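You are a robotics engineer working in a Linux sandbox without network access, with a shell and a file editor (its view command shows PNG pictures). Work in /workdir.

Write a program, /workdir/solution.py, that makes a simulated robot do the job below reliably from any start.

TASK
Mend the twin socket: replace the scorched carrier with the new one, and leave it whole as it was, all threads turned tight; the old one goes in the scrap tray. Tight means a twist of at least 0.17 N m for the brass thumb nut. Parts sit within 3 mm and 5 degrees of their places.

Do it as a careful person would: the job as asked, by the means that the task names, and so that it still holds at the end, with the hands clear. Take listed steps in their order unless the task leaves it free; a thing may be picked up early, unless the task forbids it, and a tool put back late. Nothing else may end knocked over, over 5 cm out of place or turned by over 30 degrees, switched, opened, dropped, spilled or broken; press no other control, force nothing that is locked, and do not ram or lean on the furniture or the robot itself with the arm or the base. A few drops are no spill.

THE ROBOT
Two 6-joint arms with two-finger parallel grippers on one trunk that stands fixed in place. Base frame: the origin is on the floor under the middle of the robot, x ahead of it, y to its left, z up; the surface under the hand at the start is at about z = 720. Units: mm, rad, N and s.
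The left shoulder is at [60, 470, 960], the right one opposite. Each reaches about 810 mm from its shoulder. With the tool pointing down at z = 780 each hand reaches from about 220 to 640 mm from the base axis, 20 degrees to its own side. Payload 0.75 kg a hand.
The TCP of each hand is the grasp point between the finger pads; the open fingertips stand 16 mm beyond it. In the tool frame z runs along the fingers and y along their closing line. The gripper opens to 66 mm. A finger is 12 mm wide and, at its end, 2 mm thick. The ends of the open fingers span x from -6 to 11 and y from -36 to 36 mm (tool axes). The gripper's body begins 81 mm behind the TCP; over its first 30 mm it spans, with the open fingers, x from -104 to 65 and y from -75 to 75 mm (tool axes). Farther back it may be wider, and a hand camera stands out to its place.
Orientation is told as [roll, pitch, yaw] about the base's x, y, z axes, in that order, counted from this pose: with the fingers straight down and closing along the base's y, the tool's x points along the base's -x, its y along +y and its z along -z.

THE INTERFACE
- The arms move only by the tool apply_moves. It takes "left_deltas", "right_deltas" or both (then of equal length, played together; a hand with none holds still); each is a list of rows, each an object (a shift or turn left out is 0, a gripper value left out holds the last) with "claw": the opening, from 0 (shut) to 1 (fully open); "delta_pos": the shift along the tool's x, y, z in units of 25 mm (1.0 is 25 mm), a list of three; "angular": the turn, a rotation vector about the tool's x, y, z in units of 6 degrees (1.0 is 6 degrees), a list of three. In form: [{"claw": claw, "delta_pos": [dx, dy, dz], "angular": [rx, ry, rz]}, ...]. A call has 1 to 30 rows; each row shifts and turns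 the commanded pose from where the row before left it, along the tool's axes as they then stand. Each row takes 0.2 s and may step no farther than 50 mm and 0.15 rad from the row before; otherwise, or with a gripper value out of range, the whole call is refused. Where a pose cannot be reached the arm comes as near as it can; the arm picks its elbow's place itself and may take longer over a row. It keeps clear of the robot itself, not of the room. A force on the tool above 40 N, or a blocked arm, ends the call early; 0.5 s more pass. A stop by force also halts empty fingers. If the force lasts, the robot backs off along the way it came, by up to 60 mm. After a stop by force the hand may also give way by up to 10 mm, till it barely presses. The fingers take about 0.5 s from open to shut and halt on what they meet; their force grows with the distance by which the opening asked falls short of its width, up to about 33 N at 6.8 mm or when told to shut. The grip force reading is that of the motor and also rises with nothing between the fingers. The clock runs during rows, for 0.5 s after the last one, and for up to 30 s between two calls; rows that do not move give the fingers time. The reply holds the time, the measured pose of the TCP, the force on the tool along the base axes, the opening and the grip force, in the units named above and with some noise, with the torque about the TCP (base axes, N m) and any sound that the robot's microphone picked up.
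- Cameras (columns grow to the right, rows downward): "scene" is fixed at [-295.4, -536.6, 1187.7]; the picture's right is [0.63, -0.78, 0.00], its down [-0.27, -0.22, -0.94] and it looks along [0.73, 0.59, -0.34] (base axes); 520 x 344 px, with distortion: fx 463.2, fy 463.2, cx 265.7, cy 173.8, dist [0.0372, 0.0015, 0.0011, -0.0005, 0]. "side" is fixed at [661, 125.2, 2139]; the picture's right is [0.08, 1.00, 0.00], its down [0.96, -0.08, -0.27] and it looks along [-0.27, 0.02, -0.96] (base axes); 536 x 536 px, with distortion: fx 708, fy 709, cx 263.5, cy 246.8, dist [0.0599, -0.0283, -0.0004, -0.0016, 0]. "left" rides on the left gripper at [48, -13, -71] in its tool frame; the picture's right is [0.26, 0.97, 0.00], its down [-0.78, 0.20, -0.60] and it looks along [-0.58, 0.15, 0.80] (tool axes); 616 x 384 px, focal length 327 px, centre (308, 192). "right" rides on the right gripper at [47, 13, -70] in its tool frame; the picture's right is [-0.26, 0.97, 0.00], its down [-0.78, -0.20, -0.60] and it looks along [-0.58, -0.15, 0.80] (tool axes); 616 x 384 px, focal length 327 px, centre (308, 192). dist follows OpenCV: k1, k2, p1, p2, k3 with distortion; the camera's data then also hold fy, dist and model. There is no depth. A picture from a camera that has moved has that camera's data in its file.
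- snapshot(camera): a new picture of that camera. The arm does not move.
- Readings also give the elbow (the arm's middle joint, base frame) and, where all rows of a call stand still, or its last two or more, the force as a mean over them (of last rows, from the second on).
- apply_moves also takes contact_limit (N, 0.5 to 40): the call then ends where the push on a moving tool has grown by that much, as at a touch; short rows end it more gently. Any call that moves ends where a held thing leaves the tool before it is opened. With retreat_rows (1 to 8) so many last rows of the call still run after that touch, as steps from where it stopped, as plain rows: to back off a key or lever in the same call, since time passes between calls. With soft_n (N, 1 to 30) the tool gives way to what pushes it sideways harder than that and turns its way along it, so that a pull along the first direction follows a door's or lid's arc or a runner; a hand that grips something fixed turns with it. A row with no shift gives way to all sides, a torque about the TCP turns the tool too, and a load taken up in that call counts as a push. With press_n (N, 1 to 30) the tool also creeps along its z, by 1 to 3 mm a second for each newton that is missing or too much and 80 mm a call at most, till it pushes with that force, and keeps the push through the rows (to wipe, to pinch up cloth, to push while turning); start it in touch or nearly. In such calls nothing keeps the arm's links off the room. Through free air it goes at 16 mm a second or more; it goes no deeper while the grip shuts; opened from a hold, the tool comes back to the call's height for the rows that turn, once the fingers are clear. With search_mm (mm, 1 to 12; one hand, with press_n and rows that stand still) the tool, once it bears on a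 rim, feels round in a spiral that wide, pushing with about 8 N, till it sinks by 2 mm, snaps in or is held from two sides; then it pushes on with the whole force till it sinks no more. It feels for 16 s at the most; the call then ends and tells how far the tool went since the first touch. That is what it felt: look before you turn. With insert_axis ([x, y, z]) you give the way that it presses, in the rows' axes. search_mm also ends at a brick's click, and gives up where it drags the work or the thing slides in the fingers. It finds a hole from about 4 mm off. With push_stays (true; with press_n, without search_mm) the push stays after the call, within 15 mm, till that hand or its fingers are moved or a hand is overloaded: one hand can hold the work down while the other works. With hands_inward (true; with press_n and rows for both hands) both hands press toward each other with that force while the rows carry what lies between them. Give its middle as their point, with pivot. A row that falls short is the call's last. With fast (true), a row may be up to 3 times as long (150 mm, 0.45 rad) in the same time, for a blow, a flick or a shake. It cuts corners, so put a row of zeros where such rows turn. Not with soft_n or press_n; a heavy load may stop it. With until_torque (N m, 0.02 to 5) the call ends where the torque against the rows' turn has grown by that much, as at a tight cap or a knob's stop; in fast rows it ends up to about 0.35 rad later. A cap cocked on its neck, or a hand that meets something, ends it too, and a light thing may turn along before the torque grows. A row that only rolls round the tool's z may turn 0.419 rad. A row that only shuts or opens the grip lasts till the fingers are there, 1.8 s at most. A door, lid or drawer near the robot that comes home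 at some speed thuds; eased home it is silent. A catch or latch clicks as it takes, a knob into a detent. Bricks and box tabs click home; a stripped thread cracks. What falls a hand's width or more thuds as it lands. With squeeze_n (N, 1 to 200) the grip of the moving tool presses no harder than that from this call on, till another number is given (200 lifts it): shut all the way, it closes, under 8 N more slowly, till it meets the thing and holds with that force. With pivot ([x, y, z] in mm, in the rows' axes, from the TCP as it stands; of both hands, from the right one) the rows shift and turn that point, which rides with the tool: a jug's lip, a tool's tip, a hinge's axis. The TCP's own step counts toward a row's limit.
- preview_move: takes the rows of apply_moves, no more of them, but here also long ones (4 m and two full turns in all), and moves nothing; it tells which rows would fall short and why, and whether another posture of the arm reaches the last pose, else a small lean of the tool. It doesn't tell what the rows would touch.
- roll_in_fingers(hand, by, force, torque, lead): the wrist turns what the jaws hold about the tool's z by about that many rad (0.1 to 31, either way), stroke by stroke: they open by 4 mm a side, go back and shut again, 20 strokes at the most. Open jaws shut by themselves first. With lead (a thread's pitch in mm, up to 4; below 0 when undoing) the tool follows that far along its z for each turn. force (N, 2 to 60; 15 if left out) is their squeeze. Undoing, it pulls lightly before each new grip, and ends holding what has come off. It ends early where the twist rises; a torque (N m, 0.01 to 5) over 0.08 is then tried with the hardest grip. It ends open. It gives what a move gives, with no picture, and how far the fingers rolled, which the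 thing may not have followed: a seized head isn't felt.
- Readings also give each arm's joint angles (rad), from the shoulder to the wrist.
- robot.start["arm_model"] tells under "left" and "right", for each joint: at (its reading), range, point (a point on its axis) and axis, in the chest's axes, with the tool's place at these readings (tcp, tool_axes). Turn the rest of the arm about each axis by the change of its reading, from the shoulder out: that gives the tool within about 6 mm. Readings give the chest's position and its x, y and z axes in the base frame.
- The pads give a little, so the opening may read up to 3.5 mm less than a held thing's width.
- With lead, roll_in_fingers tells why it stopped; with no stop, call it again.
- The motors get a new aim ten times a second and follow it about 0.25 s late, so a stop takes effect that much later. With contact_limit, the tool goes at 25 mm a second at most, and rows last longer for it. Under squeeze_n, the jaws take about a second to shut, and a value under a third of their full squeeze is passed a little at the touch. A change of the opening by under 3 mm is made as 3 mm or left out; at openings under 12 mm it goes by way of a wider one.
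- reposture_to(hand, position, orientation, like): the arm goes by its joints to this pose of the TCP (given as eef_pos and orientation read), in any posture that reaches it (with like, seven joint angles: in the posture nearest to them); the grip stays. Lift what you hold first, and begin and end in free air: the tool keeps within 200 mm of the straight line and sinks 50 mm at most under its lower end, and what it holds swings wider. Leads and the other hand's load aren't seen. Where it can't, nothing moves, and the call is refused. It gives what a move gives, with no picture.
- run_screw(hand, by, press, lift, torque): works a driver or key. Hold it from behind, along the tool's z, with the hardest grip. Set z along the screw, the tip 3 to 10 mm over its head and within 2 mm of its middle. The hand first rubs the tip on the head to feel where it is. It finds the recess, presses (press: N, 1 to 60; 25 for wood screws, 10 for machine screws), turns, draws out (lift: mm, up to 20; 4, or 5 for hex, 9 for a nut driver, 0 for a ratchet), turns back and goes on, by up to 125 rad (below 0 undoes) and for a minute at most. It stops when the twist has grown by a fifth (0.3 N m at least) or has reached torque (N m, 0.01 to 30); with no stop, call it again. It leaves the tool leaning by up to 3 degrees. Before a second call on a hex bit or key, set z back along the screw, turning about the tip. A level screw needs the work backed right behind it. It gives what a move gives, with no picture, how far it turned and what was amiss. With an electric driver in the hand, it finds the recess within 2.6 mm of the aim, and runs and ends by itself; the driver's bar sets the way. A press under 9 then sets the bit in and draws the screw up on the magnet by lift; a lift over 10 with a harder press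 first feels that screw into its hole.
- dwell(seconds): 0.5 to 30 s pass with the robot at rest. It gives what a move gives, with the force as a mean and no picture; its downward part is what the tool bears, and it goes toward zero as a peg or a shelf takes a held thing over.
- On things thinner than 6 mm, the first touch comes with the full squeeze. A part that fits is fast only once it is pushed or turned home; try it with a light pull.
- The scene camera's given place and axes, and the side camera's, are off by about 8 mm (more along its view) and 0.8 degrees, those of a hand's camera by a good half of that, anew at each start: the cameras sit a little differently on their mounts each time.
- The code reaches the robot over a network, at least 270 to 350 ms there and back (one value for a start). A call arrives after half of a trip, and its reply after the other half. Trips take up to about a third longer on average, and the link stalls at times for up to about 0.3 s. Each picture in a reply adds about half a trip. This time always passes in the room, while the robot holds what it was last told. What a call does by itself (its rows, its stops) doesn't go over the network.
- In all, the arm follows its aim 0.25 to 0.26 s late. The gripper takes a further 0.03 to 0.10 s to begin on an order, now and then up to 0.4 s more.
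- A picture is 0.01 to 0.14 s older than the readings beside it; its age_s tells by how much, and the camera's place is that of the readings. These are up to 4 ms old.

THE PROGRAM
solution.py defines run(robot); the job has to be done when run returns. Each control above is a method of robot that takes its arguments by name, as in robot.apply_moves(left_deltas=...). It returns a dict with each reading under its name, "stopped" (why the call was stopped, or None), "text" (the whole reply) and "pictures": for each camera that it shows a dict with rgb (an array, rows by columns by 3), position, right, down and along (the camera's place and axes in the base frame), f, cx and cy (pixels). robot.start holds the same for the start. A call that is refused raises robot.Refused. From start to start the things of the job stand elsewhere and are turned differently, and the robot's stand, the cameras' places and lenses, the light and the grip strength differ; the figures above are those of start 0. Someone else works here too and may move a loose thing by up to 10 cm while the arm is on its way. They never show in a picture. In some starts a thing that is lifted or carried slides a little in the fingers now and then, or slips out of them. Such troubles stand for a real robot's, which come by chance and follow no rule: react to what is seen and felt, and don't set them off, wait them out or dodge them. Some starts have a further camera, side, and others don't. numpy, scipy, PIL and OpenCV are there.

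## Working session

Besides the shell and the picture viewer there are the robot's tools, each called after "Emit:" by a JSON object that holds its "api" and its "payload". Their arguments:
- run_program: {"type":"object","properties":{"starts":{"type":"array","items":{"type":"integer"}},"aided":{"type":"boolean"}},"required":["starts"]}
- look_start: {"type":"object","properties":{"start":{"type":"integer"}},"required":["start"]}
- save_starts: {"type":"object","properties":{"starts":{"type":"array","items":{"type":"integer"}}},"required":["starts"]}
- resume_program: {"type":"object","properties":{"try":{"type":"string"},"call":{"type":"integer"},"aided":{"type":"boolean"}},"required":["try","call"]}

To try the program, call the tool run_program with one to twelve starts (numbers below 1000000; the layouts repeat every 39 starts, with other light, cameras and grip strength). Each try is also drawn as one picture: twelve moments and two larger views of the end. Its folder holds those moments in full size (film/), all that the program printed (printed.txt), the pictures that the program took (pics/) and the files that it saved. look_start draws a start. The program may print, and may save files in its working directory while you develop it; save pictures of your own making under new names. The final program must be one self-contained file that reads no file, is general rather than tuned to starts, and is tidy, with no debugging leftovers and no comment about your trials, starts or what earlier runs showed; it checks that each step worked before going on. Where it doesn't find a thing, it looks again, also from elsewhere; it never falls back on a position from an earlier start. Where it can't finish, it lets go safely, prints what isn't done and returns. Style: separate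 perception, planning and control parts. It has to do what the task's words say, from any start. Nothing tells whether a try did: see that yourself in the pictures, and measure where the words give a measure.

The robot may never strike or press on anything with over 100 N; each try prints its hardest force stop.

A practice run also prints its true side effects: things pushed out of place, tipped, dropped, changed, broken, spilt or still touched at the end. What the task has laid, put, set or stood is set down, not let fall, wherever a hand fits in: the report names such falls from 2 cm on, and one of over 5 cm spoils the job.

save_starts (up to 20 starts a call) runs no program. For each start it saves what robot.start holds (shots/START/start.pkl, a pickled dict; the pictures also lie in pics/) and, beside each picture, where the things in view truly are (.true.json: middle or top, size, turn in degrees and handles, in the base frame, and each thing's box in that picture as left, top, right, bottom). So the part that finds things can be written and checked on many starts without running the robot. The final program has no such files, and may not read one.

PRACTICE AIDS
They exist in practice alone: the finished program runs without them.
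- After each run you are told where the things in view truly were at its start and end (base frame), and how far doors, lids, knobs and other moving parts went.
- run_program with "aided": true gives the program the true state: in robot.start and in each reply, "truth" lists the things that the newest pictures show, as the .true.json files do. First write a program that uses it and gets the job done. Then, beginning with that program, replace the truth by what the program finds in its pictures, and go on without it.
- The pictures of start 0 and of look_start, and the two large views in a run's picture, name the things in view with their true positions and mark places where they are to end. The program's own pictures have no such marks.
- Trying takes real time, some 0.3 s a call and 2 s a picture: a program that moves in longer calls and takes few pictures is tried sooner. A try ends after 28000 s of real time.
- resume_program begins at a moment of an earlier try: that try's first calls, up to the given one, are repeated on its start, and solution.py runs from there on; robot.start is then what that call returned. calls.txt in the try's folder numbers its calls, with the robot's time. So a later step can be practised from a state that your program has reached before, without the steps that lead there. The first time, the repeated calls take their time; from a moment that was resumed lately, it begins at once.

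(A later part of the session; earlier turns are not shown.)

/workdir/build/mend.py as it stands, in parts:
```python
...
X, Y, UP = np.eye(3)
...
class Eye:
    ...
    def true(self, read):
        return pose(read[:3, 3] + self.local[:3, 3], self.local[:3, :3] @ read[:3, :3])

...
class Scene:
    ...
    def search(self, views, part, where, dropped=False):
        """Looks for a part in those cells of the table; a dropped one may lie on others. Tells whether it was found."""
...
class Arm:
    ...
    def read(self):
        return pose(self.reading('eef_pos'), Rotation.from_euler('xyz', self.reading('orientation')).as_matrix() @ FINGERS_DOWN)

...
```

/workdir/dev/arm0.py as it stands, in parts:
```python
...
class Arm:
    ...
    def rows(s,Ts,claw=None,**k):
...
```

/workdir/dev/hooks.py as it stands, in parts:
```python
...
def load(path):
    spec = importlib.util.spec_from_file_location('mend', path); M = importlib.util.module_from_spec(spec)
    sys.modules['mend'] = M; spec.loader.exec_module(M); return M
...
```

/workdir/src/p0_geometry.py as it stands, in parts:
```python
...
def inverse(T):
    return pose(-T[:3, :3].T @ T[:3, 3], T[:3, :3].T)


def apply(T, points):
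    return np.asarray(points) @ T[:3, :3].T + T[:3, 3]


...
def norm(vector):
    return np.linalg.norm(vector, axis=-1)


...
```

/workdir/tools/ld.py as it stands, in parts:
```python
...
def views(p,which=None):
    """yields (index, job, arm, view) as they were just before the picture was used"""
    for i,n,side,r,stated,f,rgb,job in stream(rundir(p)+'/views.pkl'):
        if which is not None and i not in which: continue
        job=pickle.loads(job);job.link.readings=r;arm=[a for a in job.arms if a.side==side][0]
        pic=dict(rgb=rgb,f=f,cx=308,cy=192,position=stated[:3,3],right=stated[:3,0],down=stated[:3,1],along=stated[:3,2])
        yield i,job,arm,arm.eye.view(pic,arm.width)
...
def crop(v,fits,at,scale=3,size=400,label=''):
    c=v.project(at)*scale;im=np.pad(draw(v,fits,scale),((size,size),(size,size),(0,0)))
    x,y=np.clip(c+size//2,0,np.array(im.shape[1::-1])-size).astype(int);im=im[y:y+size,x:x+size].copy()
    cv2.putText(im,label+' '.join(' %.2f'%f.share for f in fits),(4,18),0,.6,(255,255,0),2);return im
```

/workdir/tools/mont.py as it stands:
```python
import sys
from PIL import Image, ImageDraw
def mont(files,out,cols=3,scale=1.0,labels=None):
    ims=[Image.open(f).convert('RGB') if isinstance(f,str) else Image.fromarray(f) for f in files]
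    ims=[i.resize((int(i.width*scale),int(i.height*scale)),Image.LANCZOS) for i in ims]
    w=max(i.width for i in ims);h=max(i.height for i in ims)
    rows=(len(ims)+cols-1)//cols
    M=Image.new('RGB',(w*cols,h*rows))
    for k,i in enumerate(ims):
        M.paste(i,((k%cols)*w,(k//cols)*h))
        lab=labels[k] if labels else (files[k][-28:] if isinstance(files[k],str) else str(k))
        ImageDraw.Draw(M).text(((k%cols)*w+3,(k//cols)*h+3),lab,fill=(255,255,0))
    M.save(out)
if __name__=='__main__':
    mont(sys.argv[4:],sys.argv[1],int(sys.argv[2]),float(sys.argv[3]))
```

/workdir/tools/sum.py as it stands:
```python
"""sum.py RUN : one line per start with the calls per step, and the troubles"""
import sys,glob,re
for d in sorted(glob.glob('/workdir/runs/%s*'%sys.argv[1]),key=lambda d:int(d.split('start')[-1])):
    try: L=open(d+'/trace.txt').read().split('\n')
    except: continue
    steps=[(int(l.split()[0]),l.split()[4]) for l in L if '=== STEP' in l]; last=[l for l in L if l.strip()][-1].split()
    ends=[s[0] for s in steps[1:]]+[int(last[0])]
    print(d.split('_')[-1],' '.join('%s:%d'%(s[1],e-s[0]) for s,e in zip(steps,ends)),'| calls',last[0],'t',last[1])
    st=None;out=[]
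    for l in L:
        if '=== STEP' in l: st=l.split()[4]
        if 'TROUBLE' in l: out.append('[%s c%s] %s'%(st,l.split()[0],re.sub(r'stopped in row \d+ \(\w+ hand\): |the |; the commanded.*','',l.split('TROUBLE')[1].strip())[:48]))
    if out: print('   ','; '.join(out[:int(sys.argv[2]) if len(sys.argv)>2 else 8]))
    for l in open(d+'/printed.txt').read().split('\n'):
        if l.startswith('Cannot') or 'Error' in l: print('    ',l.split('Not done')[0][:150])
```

```bash
cd /workdir; cat dev/hooks.py; cat tools/ins.py tools/tr.sh tools/g.sh tools/v.py; du -sh runs; df -h /workdir | tail -1
```

```text
"""Development hooks: trace, overlays, checkpoints."""
import sys, pickle, time, functools, traceback, importlib.util
import numpy as np, cv2
np.set_printoptions(precision=1, suppress=True, linewidth=220)
def load(path):
    spec = importlib.util.spec_from_file_location('mend', path); M = importlib.util.module_from_spec(spec)
    sys.modules['mend'] = M; spec.loader.exec_module(M); return M
class S: n = 0; depth = 0; link = None; view = None; pic = 0; job = None; fits = []; step = 0; t0 = time.time(); first = 0
CALIBRATE = False
NAMES = {'socket': 'socket block', 'cover': 'socket cover', 'thumb nut': 'brass thumb nut'}
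def tr(*a):
    t = S.link.readings['time_s'] if S.link else 0
    with open('trace.txt', 'a') as f: print('%4d %6.1f' % (S.n, t), ' ' * S.depth, *a, file=f)
def truth(part):
    ts = [t for t in S.link.readings.get('truth', []) if t['name'] == NAMES.get(part.name, part.name) and 'centre' in t]
    if not ts or part.root.local is None: return ''
    T = part.T; c = T[:3, 3] + T[:3, 2] * (37 if part.name == 'socket' else part.size[2] / 2)
    t = min(ts, key=lambda t: np.linalg.norm(c - t['centre']))
    dy = (np.degrees(np.arctan2(T[1, 0], T[0, 0])) - t['yaw'] + 90) % 180 - 90
    return 'TRUE %s y%d t%d err %s %.1f' % ([int(v) for v in t['centre']], t['yaw'], t['tilt'], c - t['centre'], dy)
def fmt(a):
    if isinstance(a, np.ndarray): return str(a[:3, 3] if a.shape == (4, 4) else a) if a.size <= 16 else '..'
    if isinstance(a, (float, np.floating)): return '%.2f' % a
    if isinstance(a, (list, tuple)): return '[..]' if len(a) > 3 else '(' + ','.join(map(fmt, a)) + ')'
    return getattr(a, 'side', None) or getattr(a, 'name', None) or (str(a) if isinstance(a, (int, str, bool, np.bool_, type(None))) else type(a).__name__)
def state(arm):
    r = arm.reading
    return '%s at %s q7 %.2f F %s Mz %.2f w %.1f' % (arm.side[0], arm.T[:3, 3], r('joint angles')[6], np.array(r('ft_force')), r('moment')[2], arm.width)
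def flush():
    if S.view is None: return
    v = S.view; im = cv2.resize(v.rgb.astype(np.uint8), None, fx=1.5, fy=1.5, interpolation=cv2.INTER_CUBIC); lab = v.label
    for name, f in S.fits:
        lab += ' %s %.2f' % (name[:9], f.share)
        if not f.count: continue
        for uv, h in zip(v.project(f.outline.points @ f.T[:3, :3].T + f.T[:3, 3]), f.hit):
            x, y = ((uv + .5) * 1.5).astype(int); im[max(y, 0):max(y + 2, 0), max(x, 0):max(x + 2, 0)] = (0, 200, 255) if h > .4 else (255, 0, 255)
    cv2.putText(im, lab[:90], (4, 566), 0, .6, (255, 255, 0), 2)
    cv2.imwrite('v%03d.jpg' % v.index, im[..., ::-1], [1, 88])
def install(M):
    call0 = M.Link.call
    def call(self, control, **k):
        S.link = self; r = call0(self, control, **k); S.n += 1
        with open('log.pkl', 'ab') as f: pickle.dump((S.n, control, k, {a: b for a, b in r.items() if a != 'pictures'}), f)
        if r.get('stopped'): tr('STOP', r['stopped'])
        for l in r['text'].split('\n'):
            if 'sound' in l or 'heard' in l: tr('SOUND', l)
        return r
    M.Link.call = call
    M.Link.__getstate__ = lambda self: {'readings': None}
    look0 = M.Arm.look
    def look(self):
        flush(); v = look0(self); S.pic += 1; v.index = S.pic; v.label = '%d c%d' % (S.pic, S.n); S.view = v; S.fits = []
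        tr('look', S.pic, state(self))
        with open('views.pkl', 'ab') as f: pickle.dump((S.pic, S.n, self.side, {k: x for k, x in S.link.readings.items() if k != 'pictures'}, v.stated, v.focal, v.rgb.astype(np.uint8), pickle.dumps(S.job)), f)
        return v
    M.Arm.look = look
    locate0 = M.locate
    def locate(view, *a, **k):
        f = locate0(view, *a, **k); S.last = f; S.lastview = view; return f
    M.locate = locate
    def seeing(name):
        f0 = getattr(M.Scene, name)
        def f(self, view, part, *a, **k):
            before = part.local; S.last = None; t = time.time()
            ok = f0(self, view, part, *a, **k)
            fit = S.last
            if fit is not None and name != 'search' and S.lastview is S.view: S.fits.append((part.name, fit)); flush()
            d = '' if before is None or part.local is None else np.array(M.offset(before, part.local) * [1, 1, 1, 57.3, 57.3, 57.3])
            eye = getattr(view, 'eye', None)
            e = 'eye %s' % (M.gap(np.eye(4), eye.local) * [1, 1, 1, 57.3, 57.3, 57.3]) if name == 'track' else 'local %s' % (M.gap(np.eye(4), part.local)[:3]) if part.local is not None else ''
            tr(name, part.name, 'ok' if ok else 'FAIL', '%.2f/%d' % (fit.share, fit.count) if fit else '', 'd', d, e, truth(part))
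            return ok
        setattr(M.Scene, name, f)
    for n in ('track', 'measure', 'search'): seeing(n)
    def traced(cls, name, after=None, enter=True):
        f0 = getattr(cls, name)
        @functools.wraps(f0)
        def f(self, *a, **k):
            n0 = S.n
            if enter: tr('>' + name, *map(fmt, a))
            S.depth += 1
            try: r = f0(self, *a, **k)
            finally: S.depth -= 1
            if after: after(self, a, k, r, S.n - n0)
            return r
        setattr(cls, name, f)
    for cls in (M.Handler, M.Job):
        for n, v in list(vars(cls).items()):
            if callable(v) and not isinstance(v, staticmethod) and not n.startswith('_') and n not in ('steps', 'holder', 'observe', 'check_load', 'carry_out', 'go', 'grip_nut', 'shut_on', 'take', 'check_grip', 'stroke', 'pushing'): traced(cls, n)
    def held(arm): return truth(arm.held) if arm.held is not None else ''
    traced(M.Arm, 'settle', lambda s, a, k, r, n: n and tr('settle', n, 'left', M.gap(s.T, a[0]) * [1, 1, 1, 1e3, 1e3, 1e3]), False)
    traced(M.Arm, 'lower', lambda s, a, k, r, n: tr('lower', n, 'left', -M.gap(s.T, a[0]) * [1, 1, 1, 1e3, 1e3, 1e3], state(s), held(s)), False)
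    traced(M.Arm, 'travel', lambda s, a, k, r, n: tr('travel', n, 'h %.0f' % a[1], 'left', M.gap(s.T, a[0])[:3], 'posture', np.array(s.kinematics.posture(s.read)), state(s)), False)
    traced(M.Arm, 'grip', lambda s, a, k, r, n: tr('grip', a[0], state(s)), False)
    traced(M.Arm, 'rise', lambda s, a, k, r, n: tr('rise %.0f' % a[0], state(s), held(s)), False)
    traced(M.Job, 'stroke', lambda s, a, k, r, n: tr('stroke', n, r, state(a[0]), truth(a[1])[:28], truth(S.job.scene.block)[:28]), False)
    traced(M.Job, 'wrench', lambda s, a, k, r, n: tr('wrenched', n, '%.2f' % r, truth(a[1])[:28], truth(S.job.scene.block)[:28]), False)
    def rel(arm):
        if arm.held is None or not hasattr(S, 'seat'): return ''
        return M.offset(S.onto.T @ S.seat, arm.held.T) * [1, 1, 1, 57, 57, 57]
    aim0 = M.Handler.aim
    def aim(self, arm, onto, seat): S.onto, S.seat = onto, seat; return aim0(self, arm, onto, seat)
    M.Handler.aim = aim
    traced(M.Arm, 'dip', lambda s, a, k, r, n: s.held and tr('dip', rel(s), 'Fz %.0f' % s.reading('ft_force')[2], held(s)[:30]), False)
    traced(M.Arm, 'stir', lambda s, a, k, r, n: tr('stir', rel(s), 'Fz %.0f' % s.reading('ft_force')[2], held(s)[:30], truth(S.job.scene.block)[:24]), False)
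    letgo0 = M.Handler.let_go
    def let_go(self, arm):
        part = arm.held
        if part.parent is not None and part.parent is not self.scene.tray and CALIBRATE:
            saved = pickle.dumps((self.scene.doubt, [b.local for b in self.scene.bodies], arm.eye.last_read)); parent, seat = part.parent, part.local
            part.parent, part.local = arm, S.local; tr('seated by aim', part.name, rel(arm), held(arm)[:30])
            view = arm.look(); self.check_load(arm, view); self.scene.track(view, parent.root); tr('seated by look', part.name, rel(arm))
            self.scene.doubt, locs, arm.eye.last_read = pickle.loads(saved); part.parent = parent
            for b, l in zip(self.scene.bodies, locs): b.local = l
        return letgo0(self, arm)
    M.Handler.let_go = let_go
    rim0 = M.Handler.pass_rim
    def pass_rim(self, arm, rim): S.local = arm.held.local; return rim0(self, arm, rim)
    M.Handler.pass_rim = pass_rim
    for n in ('grasp', 'parking', 'socket_shift'): traced(M.Planner, n, lambda s, a, k, r, c, n=n: tr('plan', n, fmt(r), 'lean %.0f' % np.degrees(np.arccos(-r[2][2, 2])) if n == 'grasp' else ''), False)
    init0 = M.Job.__init__
    def init(self, robot):
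        init0(self, robot); S.job = self; S.link = self.link
    M.Job.__init__ = init
    carry0 = M.Job.carry_out
    def carry(self, step):
        pickle.dump((self, S.n, S.step, S.pic), open('ck%02d.pkl' % S.step, 'wb'))
        tr('=== STEP', S.step, 'call', S.n, 'real %.0f cpu %.0f' % (time.time() - S.t0, time.process_time())); S.step += 1
        return carry0(self, step)
    M.Job.carry_out = carry
    T0 = M.Trouble.__init__
    def tinit(self, *a): T0(self, *a); tr('!!! TROUBLE', *a)
    M.Trouble.__init__ = tinit
def restore(robot, path):
    job, S.n, S.step, S.pic = pickle.load(open('/workdir/runs/' + path + '.pkl', 'rb'))
    job.link.robot, job.link.readings = robot, robot.start; S.job, S.link = job, job.link
    return job
def resume(M, robot, path, last=None):
    job = restore(robot, path); first = S.step; steps0 = M.Job.steps
    M.Job.steps = lambda self: steps0(self)[first:last]
    cls = M.Job
    def once(robot): M.Job = cls; return job
    M.Job = once
    try: M.run(robot)
    finally: M.Job = cls; flush()
"""ins.py RUN : per insertion, the attempts: d = dip, s = stir, | = new attempt; and the turning of nuts"""
import sys,glob,re
for d in sorted(glob.glob('/workdir/runs/%s*'%sys.argv[1]),key=lambda d:int(d.split('start')[-1])):
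    out=[]
    for l in open(d+'/trace.txt'):
        w=l.split()
        if len(w)<3: continue
        if w[2]=='>fit': out.append(w[3][:3]+':')
        elif w[2]=='>aim' and out and out[-1][-1]!=':': out[-1]+='|'
        elif w[2] in('dip','stir') and out: out[-1]+=w[2][0]
    print(d.split('_')[-1],' '.join(out))
#!/bin/bash
# tr.sh run n-th-trouble-regex before : the lines that lead up to each matching trouble
W=400 tools/g.sh $1 "TROUBLE|lower|measure|track|search|dip|stir|rise|grip|plan park|STOP" | sed -E 's/ q7 [-0-9.]* F \[[^]]*\] Mz [-0-9.]*//; s/eye \[[^]]*\]//; s/TRUE/T/g; s/left \[([-0-9. ]{0,14})[^]]*\]/left \1/' | grep -m ${4:-1} -B ${3:-4} -A ${5:-0} -E "TROUBLE.*$2" | cut -c1-${W:-165}
#!/bin/bash
# g.sh run regex [from to] : compact grep of a trace
awk -v a=${3:-0} -v b=${4:-99999} '$1>=a && $1<=b' /workdir/runs/$1*/trace.txt | grep -E "$2" | sed -E 's/ +/ /g; s/\[ /[/g; s/ \]/]/g; s/^ ?([0-9]+) [0-9.]+ /\1 /; s/-0\. /0 /g; s/\. / /g; s/\.\]/]/g' | cut -c1-${W:-220}
import sys,glob
sys.path.insert(0,'/workdir/tools')
from mont import mont
d=sorted(glob.glob('/workdir/runs/%s*'%sys.argv[1]))[-1]
idx=[]
for a in sys.argv[2].split():
    idx+= list(range(int(a.split('-')[0]),int(a.split('-')[1])+1)) if '-' in a else [int(a)]
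mont([d+'/v%03d.jpg'%i for i in idx],'/tmp/m.png',int(sys.argv[3]) if len(sys.argv)>3 else 3,float(sys.argv[4]) if len(sys.argv)>4 else .5,['']*len(idx))
4.8G	runs
/dev/vda        252G  6.3G   75G   8% /
```

```bash
cd /workdir; python3 tools/sum.py 029; python3 tools/tmap.py 029_start4 029_start6 029_start25 029_start36
```

```text
start0 0:30 1:0 2:81 3:99 4:38 5:31 6:45 7:40 8:38 9:42 10:58 11:197 12:176 13:28 14:0 15:2 16:2 | calls 907 t 1660.9
    [11 c513] thumb nut was not where it had been; [11 c548] thumb nut is not right in its seat
start4 0:30 1:22 2:111 3:94 4:54 5:48 6:130 7:2 8:2 | calls 493 t 871.0
    [2 c126] held thing left tool; [2 c137] thumb nut has slipped out; [4 c290] something is in way of cover; [4 c295] force on tool passed its limit at 40 N (readings; [4 c297] force on tool passed its limit at 40 N (readings; [4 c299] force on tool passed its limit at 40 N (readings; [5 c346] something is in way of scorched carrier
     Cannot seat the new carrier: no hand can bring the new carrier to the socket. 
start6 0:30 1:0 2:88 3:104 4:31 5:37 6:41 7:35 8:32 9:37 10:53 11:154 12:142 13:26 14:0 15:2 16:2 | calls 814 t 1457.4
    [11 c501] thumb nut was not where it had been; [11 c519] fingers did not shut on thumb nut; [11 c523] thumb nut has moved
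start7 0:30 1:0 2:89 3:95 4:36 5:32 6:86 7:36 8:34 9:82 10:50 11:163 12:124 13:30 14:0 15:2 16:2 | calls 891 t 1573.4
    [6 c322] new carrier is not right in its seat; [9 c466] something is in way of scorched carrier
start13 0:30 1:0 2:85 3:81 4:34 5:35 6:49 7:34 8:33 9:33 10:51 11:141 12:143 13:28 14:0 15:2 16:2 | calls 781 t 1392.7
    [12 c614] thumb nut was not where it had been
start15 0:30 1:0 2:92 3:91 4:31 5:29 6:41 7:33 8:37 9:38 10:46 11:130 12:127 13:23 14:0 15:2 16:2 | calls 752 t 1355.4
start25 0:30 1:0 2:84 3:83 4:34 5:32 6:99 7:51 8:32 9:34 10:45 11:236 12:135 13:24 14:0 15:2 16:2 | calls 923 t 1600.9
    [6 c279] fingers did not get round new carrier; [6 c325] new carrier is not right in its seat; [11 c545] held thing left tool; [11 c548] thumb nut has slipped out
start29 0:30 1:39 2:83 3:97 4:29 5:35 6:86 7:51 8:35 9:136 10:2 11:2 | calls 625 t 1111.0
    [6 c355] new carrier is not right in its seat; [9 c515] something is in way of scorched carrier
     Cannot put the scorched carrier in the tray: no hand can bring the scorched carrier to the scrap tray. 
start33 0:30 1:22 2:102 3:93 4:32 5:32 6:43 7:34 8:35 9:77 10:56 11:183 12:138 13:28 14:21 15:2 16:2 | calls 930 t 1632.6
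start36 0:30 1:24 2:121 3:117 4:34 5:32 6:38 7:40 8:96 9:2 10:2 | calls 536 t 923.9
    [8 c453] held thing left tool; [8 c490] contact bar has slipped out; [8 c497] contact bar was not where it had been; [8 c509] contact bar was not where it had been; [8 c515] contact bar was not where it had been; [8 c521] contact bar was not where it had been; [8 c527] contact bar was not where it had been; [8 c532] contact bar was not where it had been
     Cannot move a contact bar: it did not work after several tries. 
```

View /tmp/m.png

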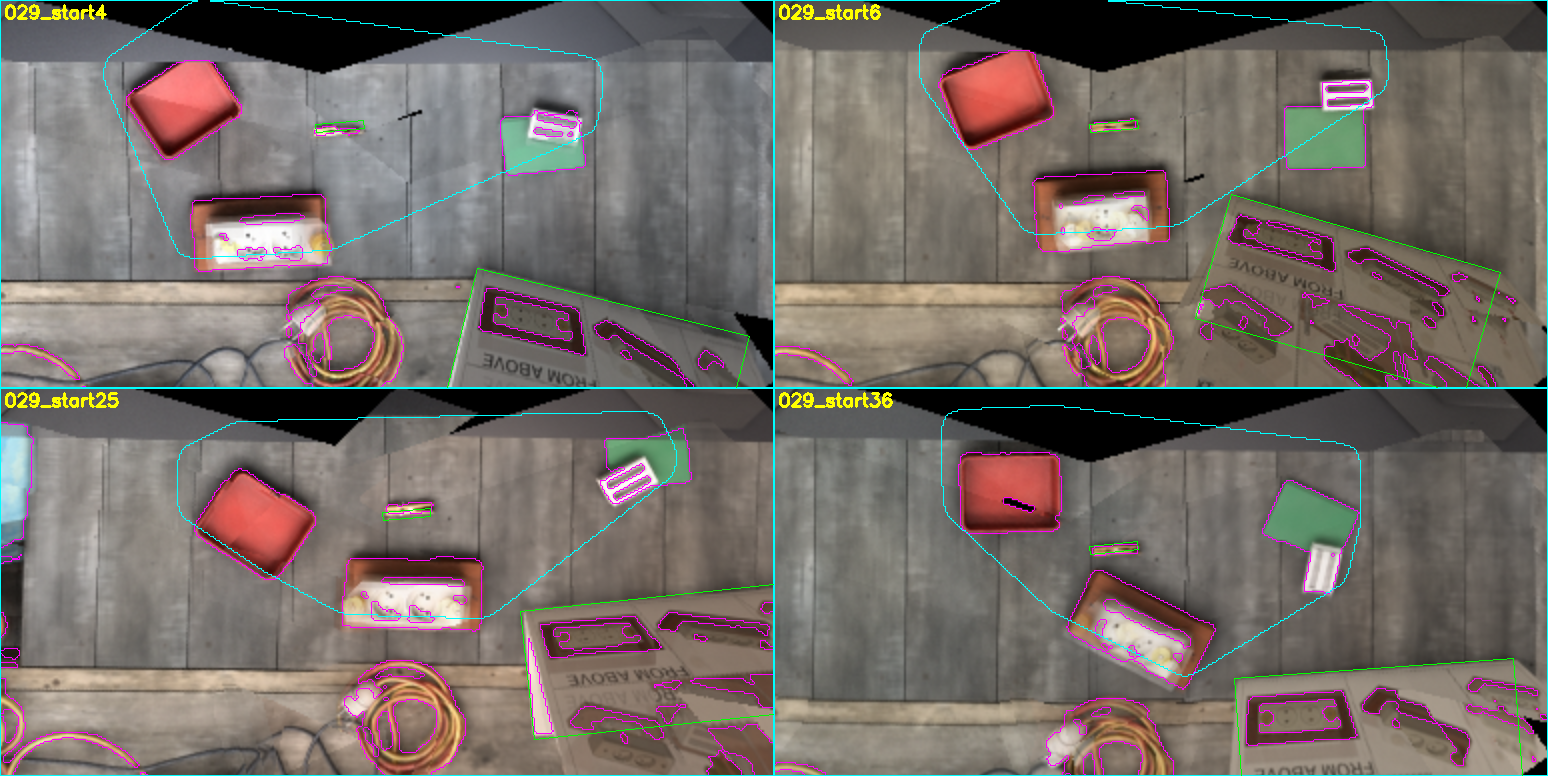

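```bash
cd /workdir; cp -r src /tmp/src_029; python3 - <<'P'
import json,glob,numpy as np
def things(s):
    T={}
    for f in glob.glob('shots/%d/pics/*.true.json'%s):
        for t in json.load(open(f))['things']: T.setdefault(t['name'],t)
    return T
T=things(6)
for k,t in T.items(): print(k,{a:b for a,b in t.items() if a in('centre','top','size','yaw','tilt')})
for s in range(39):
    T=things(s);o=[]
    for n in ('socket block','scrap tray','new carrier','clothes peg','leaflet'):
        if n in T:
            t=T[n];c=t.get('centre',t.get('top'));o.append('%s %4d %4d y%4d'%(n[:4],c[0],c[1],t['yaw']))
    print('%2d'%s,' | '.join(o))
P
```

```text
socket block {'centre': [433.0, 10.0, 757.0], 'size': [200.0, 100.0, 74.0], 'yaw': -86.0, 'tilt': 0}
new carrier {'centre': [262.0, 376.0, 732.0], 'size': [72.0, 42.0, 17.0], 'yaw': -87.0, 'tilt': 9}
socket cover {'centre': [433.0, 10.0, 760.0], 'size': [152.0, 58.0, 40.0], 'yaw': -86.0, 'tilt': 0}
contact bar {'centre': [423.0, 10.0, 758.0], 'size': [58.0, 8.0, 20.0], 'yaw': -86.0, 'tilt': 0}
brass thumb nut {'centre': [429.0, 70.0, 786.0], 'size': [25.0, 25.0, 13.0], 'yaw': -86.0, 'tilt': 0}
scrap tray {'top': [262.0, -153.0, 724.0], 'size': [134.0, 104.0], 'yaw': -68.0}
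clothes peg {'centre': [310.0, 30.0, 725.0], 'size': [72.0, 12.0, 10.0], 'yaw': -85.0, 'tilt': 0}
cream plug of the power strip {'centre': [585.0, -35.0, 743.0], 'size': [35.0, 37.0, 65.0], 'yaw': -139.0, 'tilt': 92}
spares board {'centre': [326.0, 345.0, 723.0], 'size': [120.0, 90.0, 6.0], 'yaw': -89.0, 'tilt': 0}
white power strip {'centre': [740.0, -283.0, 740.0], 'size': [193.0, 50.0, 40.0], 'yaw': -82.0, 'tilt': 0}
grey and orange lead of the power strip {'centre': [745.0, -219.0, 732.0]}
leaflet {'centre': [563.0, 381.0, 853.0], 'size': [420.0, 193.0, 265.0], 'yaw': -106.0, 'tilt': 0}
 0 sock  429    2 y -96 | scra  331 -231 y -93 | new   295  258 y-101 | clot  310  -20 y -85 | leaf  633  353 y -96
 1 sock  449  162 y -93 | scra  264 -130 y -63 | new   355  506 y -22 | clot  310   80 y -85 | leaf  634  464 y -92
 2 sock  423  219 y-109 | scra  332  -83 y -82 | new   345  418 y  94 | clot  310  130 y -85 | leaf  640  522 y -92
 3 sock  526  327 y -85 | scra  446  -87 y-121 | new   327  463 y-143 | clot  410   80 y -85 | leaf  720  444 y -92
 4 sock  463  -90 y -87 | scra  265 -197 y -56 | new   301  349 y-102 | clot  310   30 y -85
 5 sock  451  -31 y -84 | scra  385 -321 y -95 | new   277  343 y-162 | clot  360  -70 y -85
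 6 sock  433   10 y -86 | scra  262 -153 y -68 | new   262  376 y -87 | clot  310   30 y -85 | leaf  563  381 y-106
 7 sock  381  194 y -73 | scra  413 -138 y -72 | new   344  386 y -21 | clot  410   30 y -85 | leaf  626  345 y -93
 8 sock  475  188 y -84 | scra  384  -44 y-125 | new   362  444 y-105 | clot  360  130 y -85 | leaf  686  464 y -95
 9 sock  467  342 y -91 | scra  300 -197 y-100 | new   294  327 y 136 | clot  360   30 y -85 | leaf  682  375 y-105
10 sock  470  224 y -88 | scra  324  -79 y-120 | new   306  362 y-167 | clot  310   80 y -85 | leaf  640  490 y -90
11 sock  425  185 y -82 | scra  301  -95 y -68 | new   337  458 y  24 | clot  310   80 y -85 | leaf  637  481 y -91
12 sock  404  238 y -93 | scra  416  -98 y -65 | new   379  404 y -67 | clot  410   80 y -85 | leaf  694  455 y-106
13 sock  508  183 y-102 | scra  339 -128 y -76 | new   351  457 y  84 | clot  410   30 y -85
14 sock  537  198 y -96 | scra  432 -217 y -55 | new   329  237 y-108 | clot  410  -70 y -85 | leaf  714  294 y -91
15 sock  414  113 y -87 | scra  287 -134 y-124 | new   251  428 y  20 | clot  310   30 y -85 | leaf  661  383 y-107
16 sock  474  111 y -76 | scra  389 -244 y-110 | new   383  333 y-173 | clot  360  -20 y -85 | leaf  673  347 y -89
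17 sock  354  243 y-106 | scra  432  -79 y -98 | new   402  458 y  38 | clot  410   80 y -85 | leaf  654  413 y-101
18 sock  489  298 y -87 | scra  517  -92 y-108 | new   424  530 y-106 | clot  460  130 y -85 | leaf  705  516 y -80
19 sock  579  228 y -72 | scra  371  -29 y -89 | new   373  358 y  -3 | clot  460   80 y -85
20 sock  429  -10 y -81 | scra  270 -120 y -94 | new   278  311 y-153 | clot  310   30 y -85
21 sock  416  135 y -99 | scra  341 -233 y -84 | new   245  391 y-135 | clot  310  -20 y -85 | leaf  598  330 y -91
22 sock  390   81 y -92 | scra  245  -53 y -86 | new   336  438 y 121 | clot  310   80 y -85 | leaf  614  437 y-102
23 sock  446   40 y -84 | scra  358 -189 y -56 | new   270  256 y  25 | clot  360  -20 y -85 | leaf  671  315 y -91
24 sock  480  143 y -77 | scra  364 -114 y -56 | new   358  398 y  98 | clot  360  130 y -85 | leaf  578  510 y -71
25 sock  431  138 y -92 | scra  320 -102 y-123 | new   259  449 y 120 | clot  310  130 y -85 | leaf  530  520 y -84
26 sock  274  192 y -82 | scra  339 -147 y-113 | new   311  462 y 111 | clot  310   30 y -85 | leaf  554  363 y -97
27 sock  462   76 y -78 | scra  351 -178 y -79 | new   351  389 y -51 | clot  360   30 y -85 | leaf  670  424 y -86
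28 sock  382  238 y -94 | scra  390  -70 y-100 | new   342  425 y  37 | clot  360   80 y -85 | leaf  609  408 y-101
29 sock  223  104 y -91 | scra  336 -207 y -97 | new   317  350 y-142 | clot  310  -20 y -85 | leaf  611  319 y -99
30 sock  533  247 y-110 | scra  427 -129 y -62 | new   429  461 y -41 | clot  410   80 y -85
31 sock  460  261 y -98 | scra  364  -91 y -71 | new   310  515 y 150 | clot  310   80 y -85 | leaf  640  490 y -90
32 sock  521  158 y -85 | scra  385 -153 y -95 | new   367  326 y -59 | clot  410   30 y -85
33 sock  571  165 y -92 | scra  417 -148 y-121 | new   355  330 y  56 | clot  410   30 y -85
34 sock  439  158 y -98 | scra  367 -189 y -60 | new   296  253 y -19 | clot  310  -20 y -85
35 sock  570  274 y-101 | scra  476 -120 y-110 | new   392  524 y  62 | clot  460  130 y -85
36 sock  477   68 y-116 | scra  272 -134 y -88 | new   385  335 y -11 | clot  360   30 y -85
37 sock  525  159 y -96 | scra  432 -112 y-110 | new   404  404 y -19 | clot  410   80 y -85
38 sock  387  240 y -96 | scra  333 -144 y-123 | new   285  412 y  -1 | clot  310   80 y -85 | leaf  641  472 y -97
```

```bash
cd /workdir; python3 tools/ins.py 029; for s in 7 25 29; do echo == $s; W=175 tools/tr.sh 029_start$s "not right" 9; done
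```

```text
start0 new:d con:dss con:ds cov:ddsd thu: thu:ds thu:dss
start4 new:
start6 new:d con:ds con:d cov:ddds thu: thu: thu: thu:ds thu:d
start7 new:dss new:ds con:d con:d cov:ddd thu:d thu:ds
start13 new:dss con:d con:d cov:dddss thu:ds thu: thu:dss
start15 new:d con:ds con:ds cov:ddd thu:ds thu:ds
start25 new: new:d new:d con:dss|ds con:d cov:ddd thu: thu:d thu:ds
start29 new:ds new:d con:dss|dss con:dsss
start33 new:d con:ds con:d cov:dsdsd thu:d thu:d
start36 new:d con:d con: con: con: con: con: con: con:
== 7
309 track socket ok 0.95/70 d [-0.1 -0.1 0 0 0 -0.3]  T [391, 185, 757] y-71 t0 err [-3.4 4.8 0] 0.6
315 dip [0.5 0.2 4.8 0.3 0 -0] Fz 6 T [390, 186, 755] y-71 t0 e
316 stir [1.6 0.5 3.3 0 -0.4 0] Fz 7 T [390, 187, 753] y-71 t3 e T [391, 185, 757] y-7
317 lower 1 left 1 -0.7 2.5 -5. l at [389.2 187.3 763] w 41.5 T [391, 186, 752] y-71 t4 err [-3.3 4.4 -0.9] 0.7
318 stir [3.8 0.1 2 -0.1 -0.8 0.2] Fz 11 T [389, 189, 752] y-71 t5 e T [390, 185, 757] y-7
320 grip 57.0 l at [387.9 190.2 762.5] w 56.5
321 rise 28 l at [388.4 189.7 791.4] w 56.5 
322 track socket ok 0.64/323 d [2.6 -0.3 0 0 0 -0.1]  T [391, 185, 757] y-71 t0 err [-3.9 7.4 0] 0.5
322 measure new carrier ok 0.95/200 d [1.6 -0.3 0.4 -0.9 -5.1 0.7] local [1.6 -0.3 20.4] T [390, 189, 752] y-71 t5 err [-3 4.2 -3.1] 1.2
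322 !!! TROUBLE the new carrier is not right in its seat
== 25
311 track socket ok 0.79/89 d [-0.1 0 0 0 0 -0.4]  T [431, 130, 757] y-91 t0 err [-2.3 8.3 0.1] -1.3
313 measure new carrier ok 0.74/194 d [0 -0.3 -0.3 2.2 0 0.2] local [-2.2 0.3 22.7] T [433, 128, 761] y-91 t5 err [-3.9 9.6 -2.9] -1.4
313 track socket ok 0.74/84 d [0 0 0 0 0 0.1]  T [431, 130, 757] y-91 t0 err [-2.4 8.4 0.1] -1.2
320 dip [-2 0.5 1.3 0.4 0.6 -0.1] Fz 3 T [432, 131, 753] y-91 t5 e
321 lower 1 left 1.6 -1 1 -4.4  l at [432 143.2 763.5] w 42.5 T [434, 130, 753] y-92 t5 err [-3.1 9.2 -3.5] -0.5
323 grip 57.0 l at [432.7 143.1 763.6] w 57.5
324 rise 28 l at [433.6 143.4 792.1] w 57.5 
325 track socket ok 0.60/326 d [0.7 -1.2 0 0 0 0.3]  T [431, 130, 757] y-91 t0 err [-1.1 9 0.1] -0.9
325 measure new carrier ok 0.90/205 d [-0.2 2.9 1.4 8.3 0.6 -0.5] local [0.2 -2.9 21.4] T [434, 130, 752] y-91 t9 err [-2.4 9.1 -2.1] -1.4
325 !!! TROUBLE the new carrier is not right in its seat
== 29
347 measure new carrier ok 0.86/192 d [-0.4 -0.2 0.2 -0.2 0 0.3] local [-1.9 -0.2 20.7] T [268, 117, 759] y-88 t1 err [-0.6 3.5 -1.4] -0.4
347 track socket ok 0.83/89 d [0 0.2 0 0 0 -0.2]  T [266, 119, 757] y-88 t0 err [0.9 2.8 -0] -0.5
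349 dip [0.6 0.7 3.3 0.2 -0.1 0.3] Fz 8 T [266, 119, 753] y-88 t3 e
350 lower 1 left 0.5 -0.6 2.2 - l at [266.6 122.7 762.9] w 41.6 T [266, 118, 752] y-88 t5 err [0.7 3.7 -1.3] -0.2
351 stir [0.3 0.2 2 0.1 -0.1 0.2] Fz 15 T [266, 118, 751] y-88 t5 e T [266, 119, 757] y-8
353 grip 57.0 l at [266.8 123.1 762.8] w 56.8
354 rise 28 l at [266.4 123.8 789.8] w 56.8 
355 track socket ok 0.77/322 d [0 -0.1 0 0 0 0]  T [266, 119, 757] y-88 t0 err [1 2.8 -0] -0.5
355 measure new carrier ok 0.94/210 d [-0.2 0.2 1 0.9 4.4 0.3] local [-0.2 0.2 21] T [266, 118, 751] y-88 t5 err [0.9 4.2 -1.5] -0.1
355 !!! TROUBLE the new carrier is not right in its seat
```

```bash
cd /workdir; python3 - <<'P'
import glob,re
# for each insertion: the last lower/stir before let_go, and the post-check
for d in sorted(glob.glob('runs/02[79]*')):
    L=open(d+'/trace.txt').read().split('\n');name=None
    for i,l in enumerate(L):
        w=l.split()
        if len(w)<3: continue
        if w[2]=='>fit': name=w[3];rows=[]
        if name and w[2] in('lower','stir','dip'): rows.append(l)
        if name and w[2]=='>let_go' and any('>insert' in x for x in L[max(0,i-80):i]):
            lo=[r for r in rows if r.split()[2]=='lower'][-1]
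            left=re.search(r'left \[([^]]*)\]',lo).group(1).split()[2]
            post=[x for x in L[i:i+14] if ' measure ' in x][:1]
            m=re.search(r' d \[([^]]*)\].*TRUE \[([^]]*)\] y\S+ t(\d+)',post[0]) if post else None
            if name in('new','contact'): print(d[5:],name[:3],left,rows[-1].split()[2][0],*( [' '.join(m.group(1).split()),'z',m.group(2).split()[-1],'t',m.group(3)] if m else []))
            name=None
P
```

```text
027_start19 new 0.7 l 0.1 0.3 -1.1 0.8 0.1 -0. z 748 t 0
027_start19 con 0.6 l 0.5 0.4 0.8 0.4 -0.9 -0.2 z 758 t 0
027_start19 con -0.3 l 0.1 0.4 -0.1 0.2 -0.2 0.1 z 758 t 0
027_start20 new -0.3 l -0. -0. -0.7 0.3 -0. -0. z 748 t 0
027_start20 con 0.6 l -0.5 -0.1 0.5 -0.4 0.4 0.5 z 758 t 0
027_start20 con 6.3 s 0.1 0.6 0.2 1.4 1. 0.3 z 758 t 0
027_start21 new -0.5 l 0.2 0.2 -0.6 0.2 -0.2 -0. z 748 t 0
027_start21 con 0.2 l 0. -0.1 -0.1 1. 0.1 -0.6 z 758 t 0
027_start21 con -0.3 l -0.4 0.4 -0.4 0.8 -0.1 -0.2 z 758 t 0
027_start24 new -0.8 l -0.2 -0.4 -0.9 -1.4 -0.1 0. z 748 t 0
027_start24 con -0. l 0.2 0.5 0.4 0.9 -0.1 -0.1 z 758 t 0
027_start24 con -1.2 l -0.1 0.5 -0.2 1.3 -0.4 0.1 z 758 t 0
027_start29 new -1.6 l -0. 0.2 -0.8 0.9 0. 0. z 748 t 0
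027_start29 con 6. s -0.3 0. -0.5 -0.5 1.8 -0. z 758 t 0
027_start29 con -0.4 l -0.5 -0.1 -0.3 0.4 -1. 0.3 z 758 t 0
029_start0 new -0.6 l -0.1 -0.2 -0.8 -0.7 0.5 -0.1 z 748 t 0
029_start0 con 3.3 s -0.1 1.1 0.1 2.6 0.5 0.3 z 758 t 0
029_start0 con 0.5 l 0.7 0.6 1. 1.8 -0.6 0.1 z 758 t 0
029_start13 new -1. l 0.5 0.5 -1.2 1.3 -0.2 -0.1 z 748 t 0
029_start13 con -0.1 l 0.1 0. 0.1 -0.3 -0.5 0.4 z 758 t 0
029_start13 con -0.7 l -0.1 0. -0.8 1.2 0.4 -0.1 z 758 t 0
029_start15 new -0.8 l 0.4 0.7 -1.1 1.7 0.2 0. z 748 t 0
029_start15 con -0.1 l 0.6 -0.2 1.3 -1.2 -1.2 0.2 z 758 t 0
029_start15 con -0.9 l 0.1 -0.1 0. -0.3 0.2 0.1 z 758 t 0
029_start25 new 1. l -0.2 2.9 1.4 8.3 0.6 -0.5 z 752 t 9
029_start25 new -1.1 l 0.4 0.2 -1.1 0.4 -0.3 0. z 748 t 0
029_start25 con -1.2 l 0.4 0.8 1.2 -0.6 -1. 0.2 z 758 t 0
029_start25 con -2.6 l -0.1 0.5 -1. 1. 1.5 0.1 z 758 t 0
029_start29 new 2.2 s -0.2 0.2 1. 0.9 4.4 0.3 z 751 t 5
029_start29 new -1.4 l -0.3 -0.1 -1.1 -0.3 0.1 0. z 748 t 0
029_start29 con -1.1 l -0.6 -0.1 -0.3 -0. 0.8 0. z 758 t 0
029_start29 con 3.5 s 1.1 -0.8 1. 0.7 -0.5 -1.1 z 763 t 9
029_start33 new -0.7 l 0.1 0.1 -0.7 0.3 0.1 -0.3 z 748 t 0
029_start33 con -0.2 l 0.7 0.2 1.2 -1.6 -0.5 0.8 z 758 t 0
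029_start33 con -1.5 l 0.3 0.6 -0.9 1.6 0.9 0.1 z 758 t 0
029_start36 new -1.1 l -0.5 -0.5 -1.3 -1.6 0.6 -0. z 748 t 0
029_start36 con 0.3 l 0.5 0.1 0.1 -0.4 -0.4 -0.2 z 758 t 0
029_start6 new -0.4 l -0. -0.1 -0.8 -0.6 0.2 -0.1 z 748 t 0
029_start6 con 0.4 l 0.4 0.2 0.5 0.4 -1.3 -0.2 z 758 t 0
029_start6 con -0.7 l -0.4 0.3 -0.7 0.5 -0.3 0.4 z 758 t 0
029_start7 new 2.5 s 1.6 -0.3 0.4 -0.9 -5.1 0.7 z 752 t 5
029_start7 new 0.2 l -0.3 -0.2 -0.8 -0.1 0.1 0.1 z 748 t 0
029_start7 con 0.1 l 0.6 0.5 1.5 0.6 -1. 0.7 z 758 t 0
029_start7 con -0.7 l -0.1 0.1 0.3 0.9 0.2 -0.2 z 758 t 0
```

```bash
cd /workdir; python3 - <<'P'
import glob,re
out={}
for d in sorted(glob.glob('runs/02[79]*')):
    L=open(d+'/trace.txt').read().split('\n');name=None
    for i,l in enumerate(L):
        w=l.split()
        if len(w)<3: continue
        if w[2]=='>fit': name=w[3];rows=[];ins=False
        if w[2]=='>insert': ins=True
        if name and w[2] in('lower','stir','dip'): rows.append(l)
        if name and w[2]=='>let_go' and ins:
            lo=[r for r in rows if r.split()[2]=='lower'][-1]
            left=re.search(r'left \[([^]]*)\]',lo).group(1).split()[2]
            if rows[-1].split()[2]=='stir': left+='>'+re.search(r'stir \[([^]]*)\]',rows[-1]).group(1).split()[2]
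            post=[x for x in L[i:i+14] if ' measure ' in x][:1]
            m=re.search(r' d \[([^]]*)\].*TRUE \[([^]]*)\] y\S+ t(\d+)',post[0]) if post else None
            if m: out.setdefault(name,[]).append('%s(%s z%s t%s)'%(left,m.group(1).split()[2],m.group(2).split()[-1],m.group(3)))
            name=None
for k in('cover','thumb'): print(k,' '.join(out[k]))
P
python3 tools/v.py 029_start36 "52-55 58 61" 3 .55
```

```text
cover -1.8(0.5 z760 t0) 4.>1.8(0.6 z760 t0) 0.3(0.5 z760 t0) -0.6(0.3 z760 t0) 1.3(0.5 z760 t0) -0.3(0.3 z760 t0) 8.3>4.(0.4 z760 t0) -0.4(0.2 z760 t0) -2.3(0.4 z760 t0) 1.(0.5 z760 t0) 1.7>1.(0.6 z760 t0) -1.8(0.3 z760 t0)
thumb 0.5(0.1 z792 t0) 1.5>1.5(1. z792 t0) 0.8(1.1 z792 t0) 2.1>2.1(1.2 z792 t0) 1.4(0.7 z792 t0) 1.7>1.7(1.3 z792 t0) -1.2(-0.9 z792 t0) 1.8>1.8(1.7 z792 t0) 1.6>1.5(1.3 z792 t0) -0.8(-1.3 z792 t0) 1.8>1.7(0.3 z792 t0) -0.3(-0.1 z792 t0) 1.6>1.6(1.1 z792 t0) 0.9(0.1 z792 t0) 2.5>2.5(1.2 z792 t0) -3.8(-2.3 z792 t180) 1.7>1.7(1.6 z792 t0) -0.6(-0.8 z792 t0) 1.4(1.5 z792 t0) 1.1(1.2 z792 t0) 0.9(0.2 z792 t0) 0.8(0.8 z792 t0) 1.9>1.7(1.6 z792 t0)
```

View /tmp/m.png

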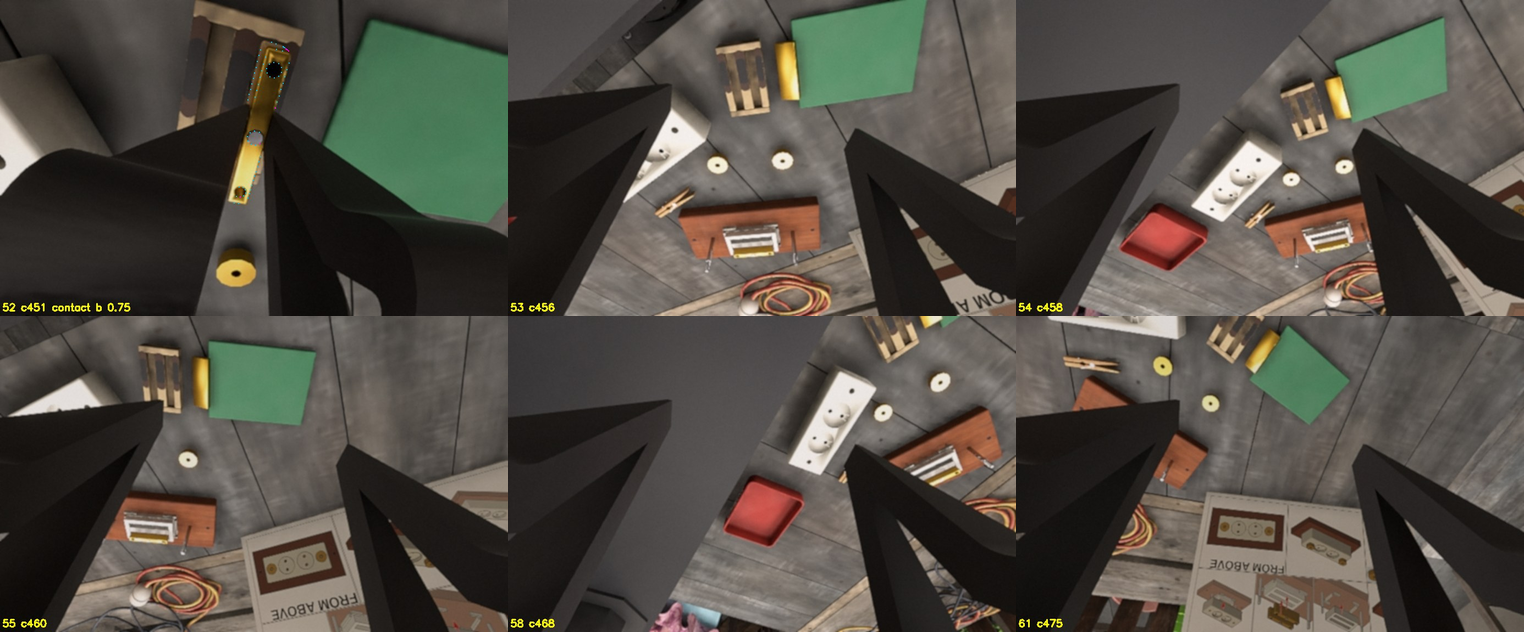

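```bash
cd /workdir; W=170 tools/g.sh 029_start25 "TROUBLE|measure thumb|search|wrenched|track thumb" 535 800 | cut -c1-60,100-200 | head -30; ls runs/029_start25 | grep -v '^v[0-9]' | head -40; W=60 tools/g.sh 029_start25 "look " 540 700 | cut -d' ' -f1-3 | tr '\n' ';'
```

```text
543 measure thumb nut ok 0.85/48 d [-0.5 0.5 -0.7 -0.3 -0.2 739] y84 t0 err [-2.3 5.9 -1] 22.8
545 !!! TROUBLE stopped in row 5 (left hand): the held thingow the measured one
548 search thumb nut ok 0.91/72 d [34.9 24.6 0.5 2.3 5.2 73.62, 726] y24 t180 err [-4.2 10.7 0.5] -23.8
548 !!! TROUBLE the thumb nut has slipped out
551 track thumb nut ok 0.62/74 d [-0.6 2.3 -0.6 -3 0.7 14] e72, 62, 726] y24 t180 err [-3.6 8.1 0.1] -9.7
554 track thumb nut ok 0.67/74 d [-0.8 1.9 -3.2 -1.2 -0.4 -7 [272, 62, 726] y24 t180 err [-2.1 6.2 -2.9] -16.8
561 measure thumb nut ok 0.60/48 d [-0.7 0.2 -0.8 0 -1.6 0]  y28 t179 err [-2.3 5.8 -4.3] -65.9
564 measure thumb nut ok 0.67/48 d [-0.7 0.3 -0.3 -0.1 -0.9 4, 818] y21 t179 err [-2 5.1 -4.7] -67.0
568 measure thumb nut ok 0.67/48 d [0 0.3 -0.3 0 -0.1 -0] lo] y20 t179 err [-2.2 8.4 -4.1] -66.0
580 measure thumb nut ok 0.57/74 d [0.6 0 -2.3 -1.2 0.7 -0] 92] y20 t180 err [-3.1 8.5 -2.3] -66.3
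594 measure thumb nut ok 0.68/74 d [0.3 -0.2 -1 0.1 0.3 0] l y20 t180 err [-3 8.9 -1] -66.4
618 measure thumb nut ok 0.77/67 d [-0.1 0.4 -1 -0.2 -0.2 0]790] y26 t180 err [-2.9 11 -3] 62.7
648 wrenched 30 0.00 TRUE [431, 66, 789] y110 t18 TRUE [432,
649 measure thumb nut ok 0.78/66 d [-0.1 0.4 -0.9 -0.2 -0.1 789] y110 t180 err [-3.7 10.7 -2.9] -21.2
679 wrenched 30 0.00 TRUE [431, 65, 788] y-162 t1 TRUE [432,
680 measure thumb nut ok 0.78/66 d [-0.1 0.4 -0.8 -0.2 -0.1 , 788] y-162 t180 err [-3.3 11 -2.7] 70.8
711 wrenched 31 0.00 TRUE [432, 64, 787] y-72 t18 TRUE [433,
712 measure thumb nut ok 0.77/66 d [-0.1 0.4 -1 -0.2 -0.1 0]787] y-72 t180 err [-3.4 11.2 -2.7] -18.9
743 wrenched 31 0.00 TRUE [432, 64, 787] y18 t180 TRUE [433,
744 measure thumb nut ok 0.76/67 d [-0.1 0.3 -0.9 -0.2 -0.1 4, 787] y18 t180 err [-2.9 10.7 -3.5] 71.2
758 wrenched 14 1.00 TRUE [433, 64, 786] y-42 t18 TRUE [434,
759 measure thumb nut ok 0.75/69 d [0 -0.1 -0.3 0 0 -0] loca-42 t180 err [-3.9 10.4 -2.8] -49.4
765 track thumb nut ok 0.78/74 d [0.3 -0.4 0 0 0 -0] eye [-27, 726] y156 t0 err [-3.4 7.9 0] 21.5
768 track thumb nut ok 0.79/74 d [0 0 0 0 0 -0] eye [-2.1 7.6] y156 t0 err [-3.4 7.9 0] 21.5
776 measure thumb nut ok 0.82/47 d [-0.9 0.5 -0.8 0 0.5 0] l36] y156 t1 err [-2.6 7.7 -1] -23.7
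779 measure thumb nut ok 0.88/47 d [0 0.1 -0.3 0.2 0.1 0] lo6] y158 t1 err [-3.4 7.5 -1.6] -24.3
782 measure thumb nut ok 0.84/47 d [-0.1 0.3 -0.3 0.2 0.1 -0, 803] y158 t1 err [-2.8 8.2 0.7] -24.3
790 measure thumb nut ok 0.69/74 d [0.4 0.3 1.6 -0.4 1.5 -0]2] y157 t0 err [-2.9 8.2 1.6] -23.1
calls.txt
ck00.pkl
ck01.pkl
ck02.pkl
ck03.pkl
ck04.pkl
ck05.pkl
ck06.pkl
ck07.pkl
ck08.pkl
ck09.pkl
ck10.pkl
ck11.pkl
ck12.pkl
ck13.pkl
ck14.pkl
ck15.pkl
ck16.pkl
film
film.png
log.pkl
pics
printed.txt
solution.py
trace.txt
views.pkl
543 look 77;548 look 78;551 look 79;554 look 80;561 look 81;564 look 82;568 look 83;580 look 84;584 look 85;587 look 86;594 look 87;618 look 88;649 look 89;680 look 90;
```

```bash
cd /workdir; python3 - <<'P'
exec(open('tools/ld.py').read())
ims=[]
for run,idx in(('029_start25',(78,79,80,81,87,93)),('029_start25',(95,96,97,100)),('029_start15',(12,13))):
  for i,j,a,v in views(run,idx):
    n=min(j.scene.nuts,key=lambda n:norm(n.T[:3,3]-a.T[:3,3]))
    p=n.T[:3,3]+UP*6 if i!=78 else np.array([268,72,726.])
    im=crop(v,[],apply(inverse(v.camera),p),scale=4,size=380,label=str(i));ims.append(im)
cv2.imwrite('/tmp/m.png',np.vstack([np.hstack(ims[k:k+4]) for k in range(0,12,4)])[...,::-1])
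P
```

```text
(no output)
```

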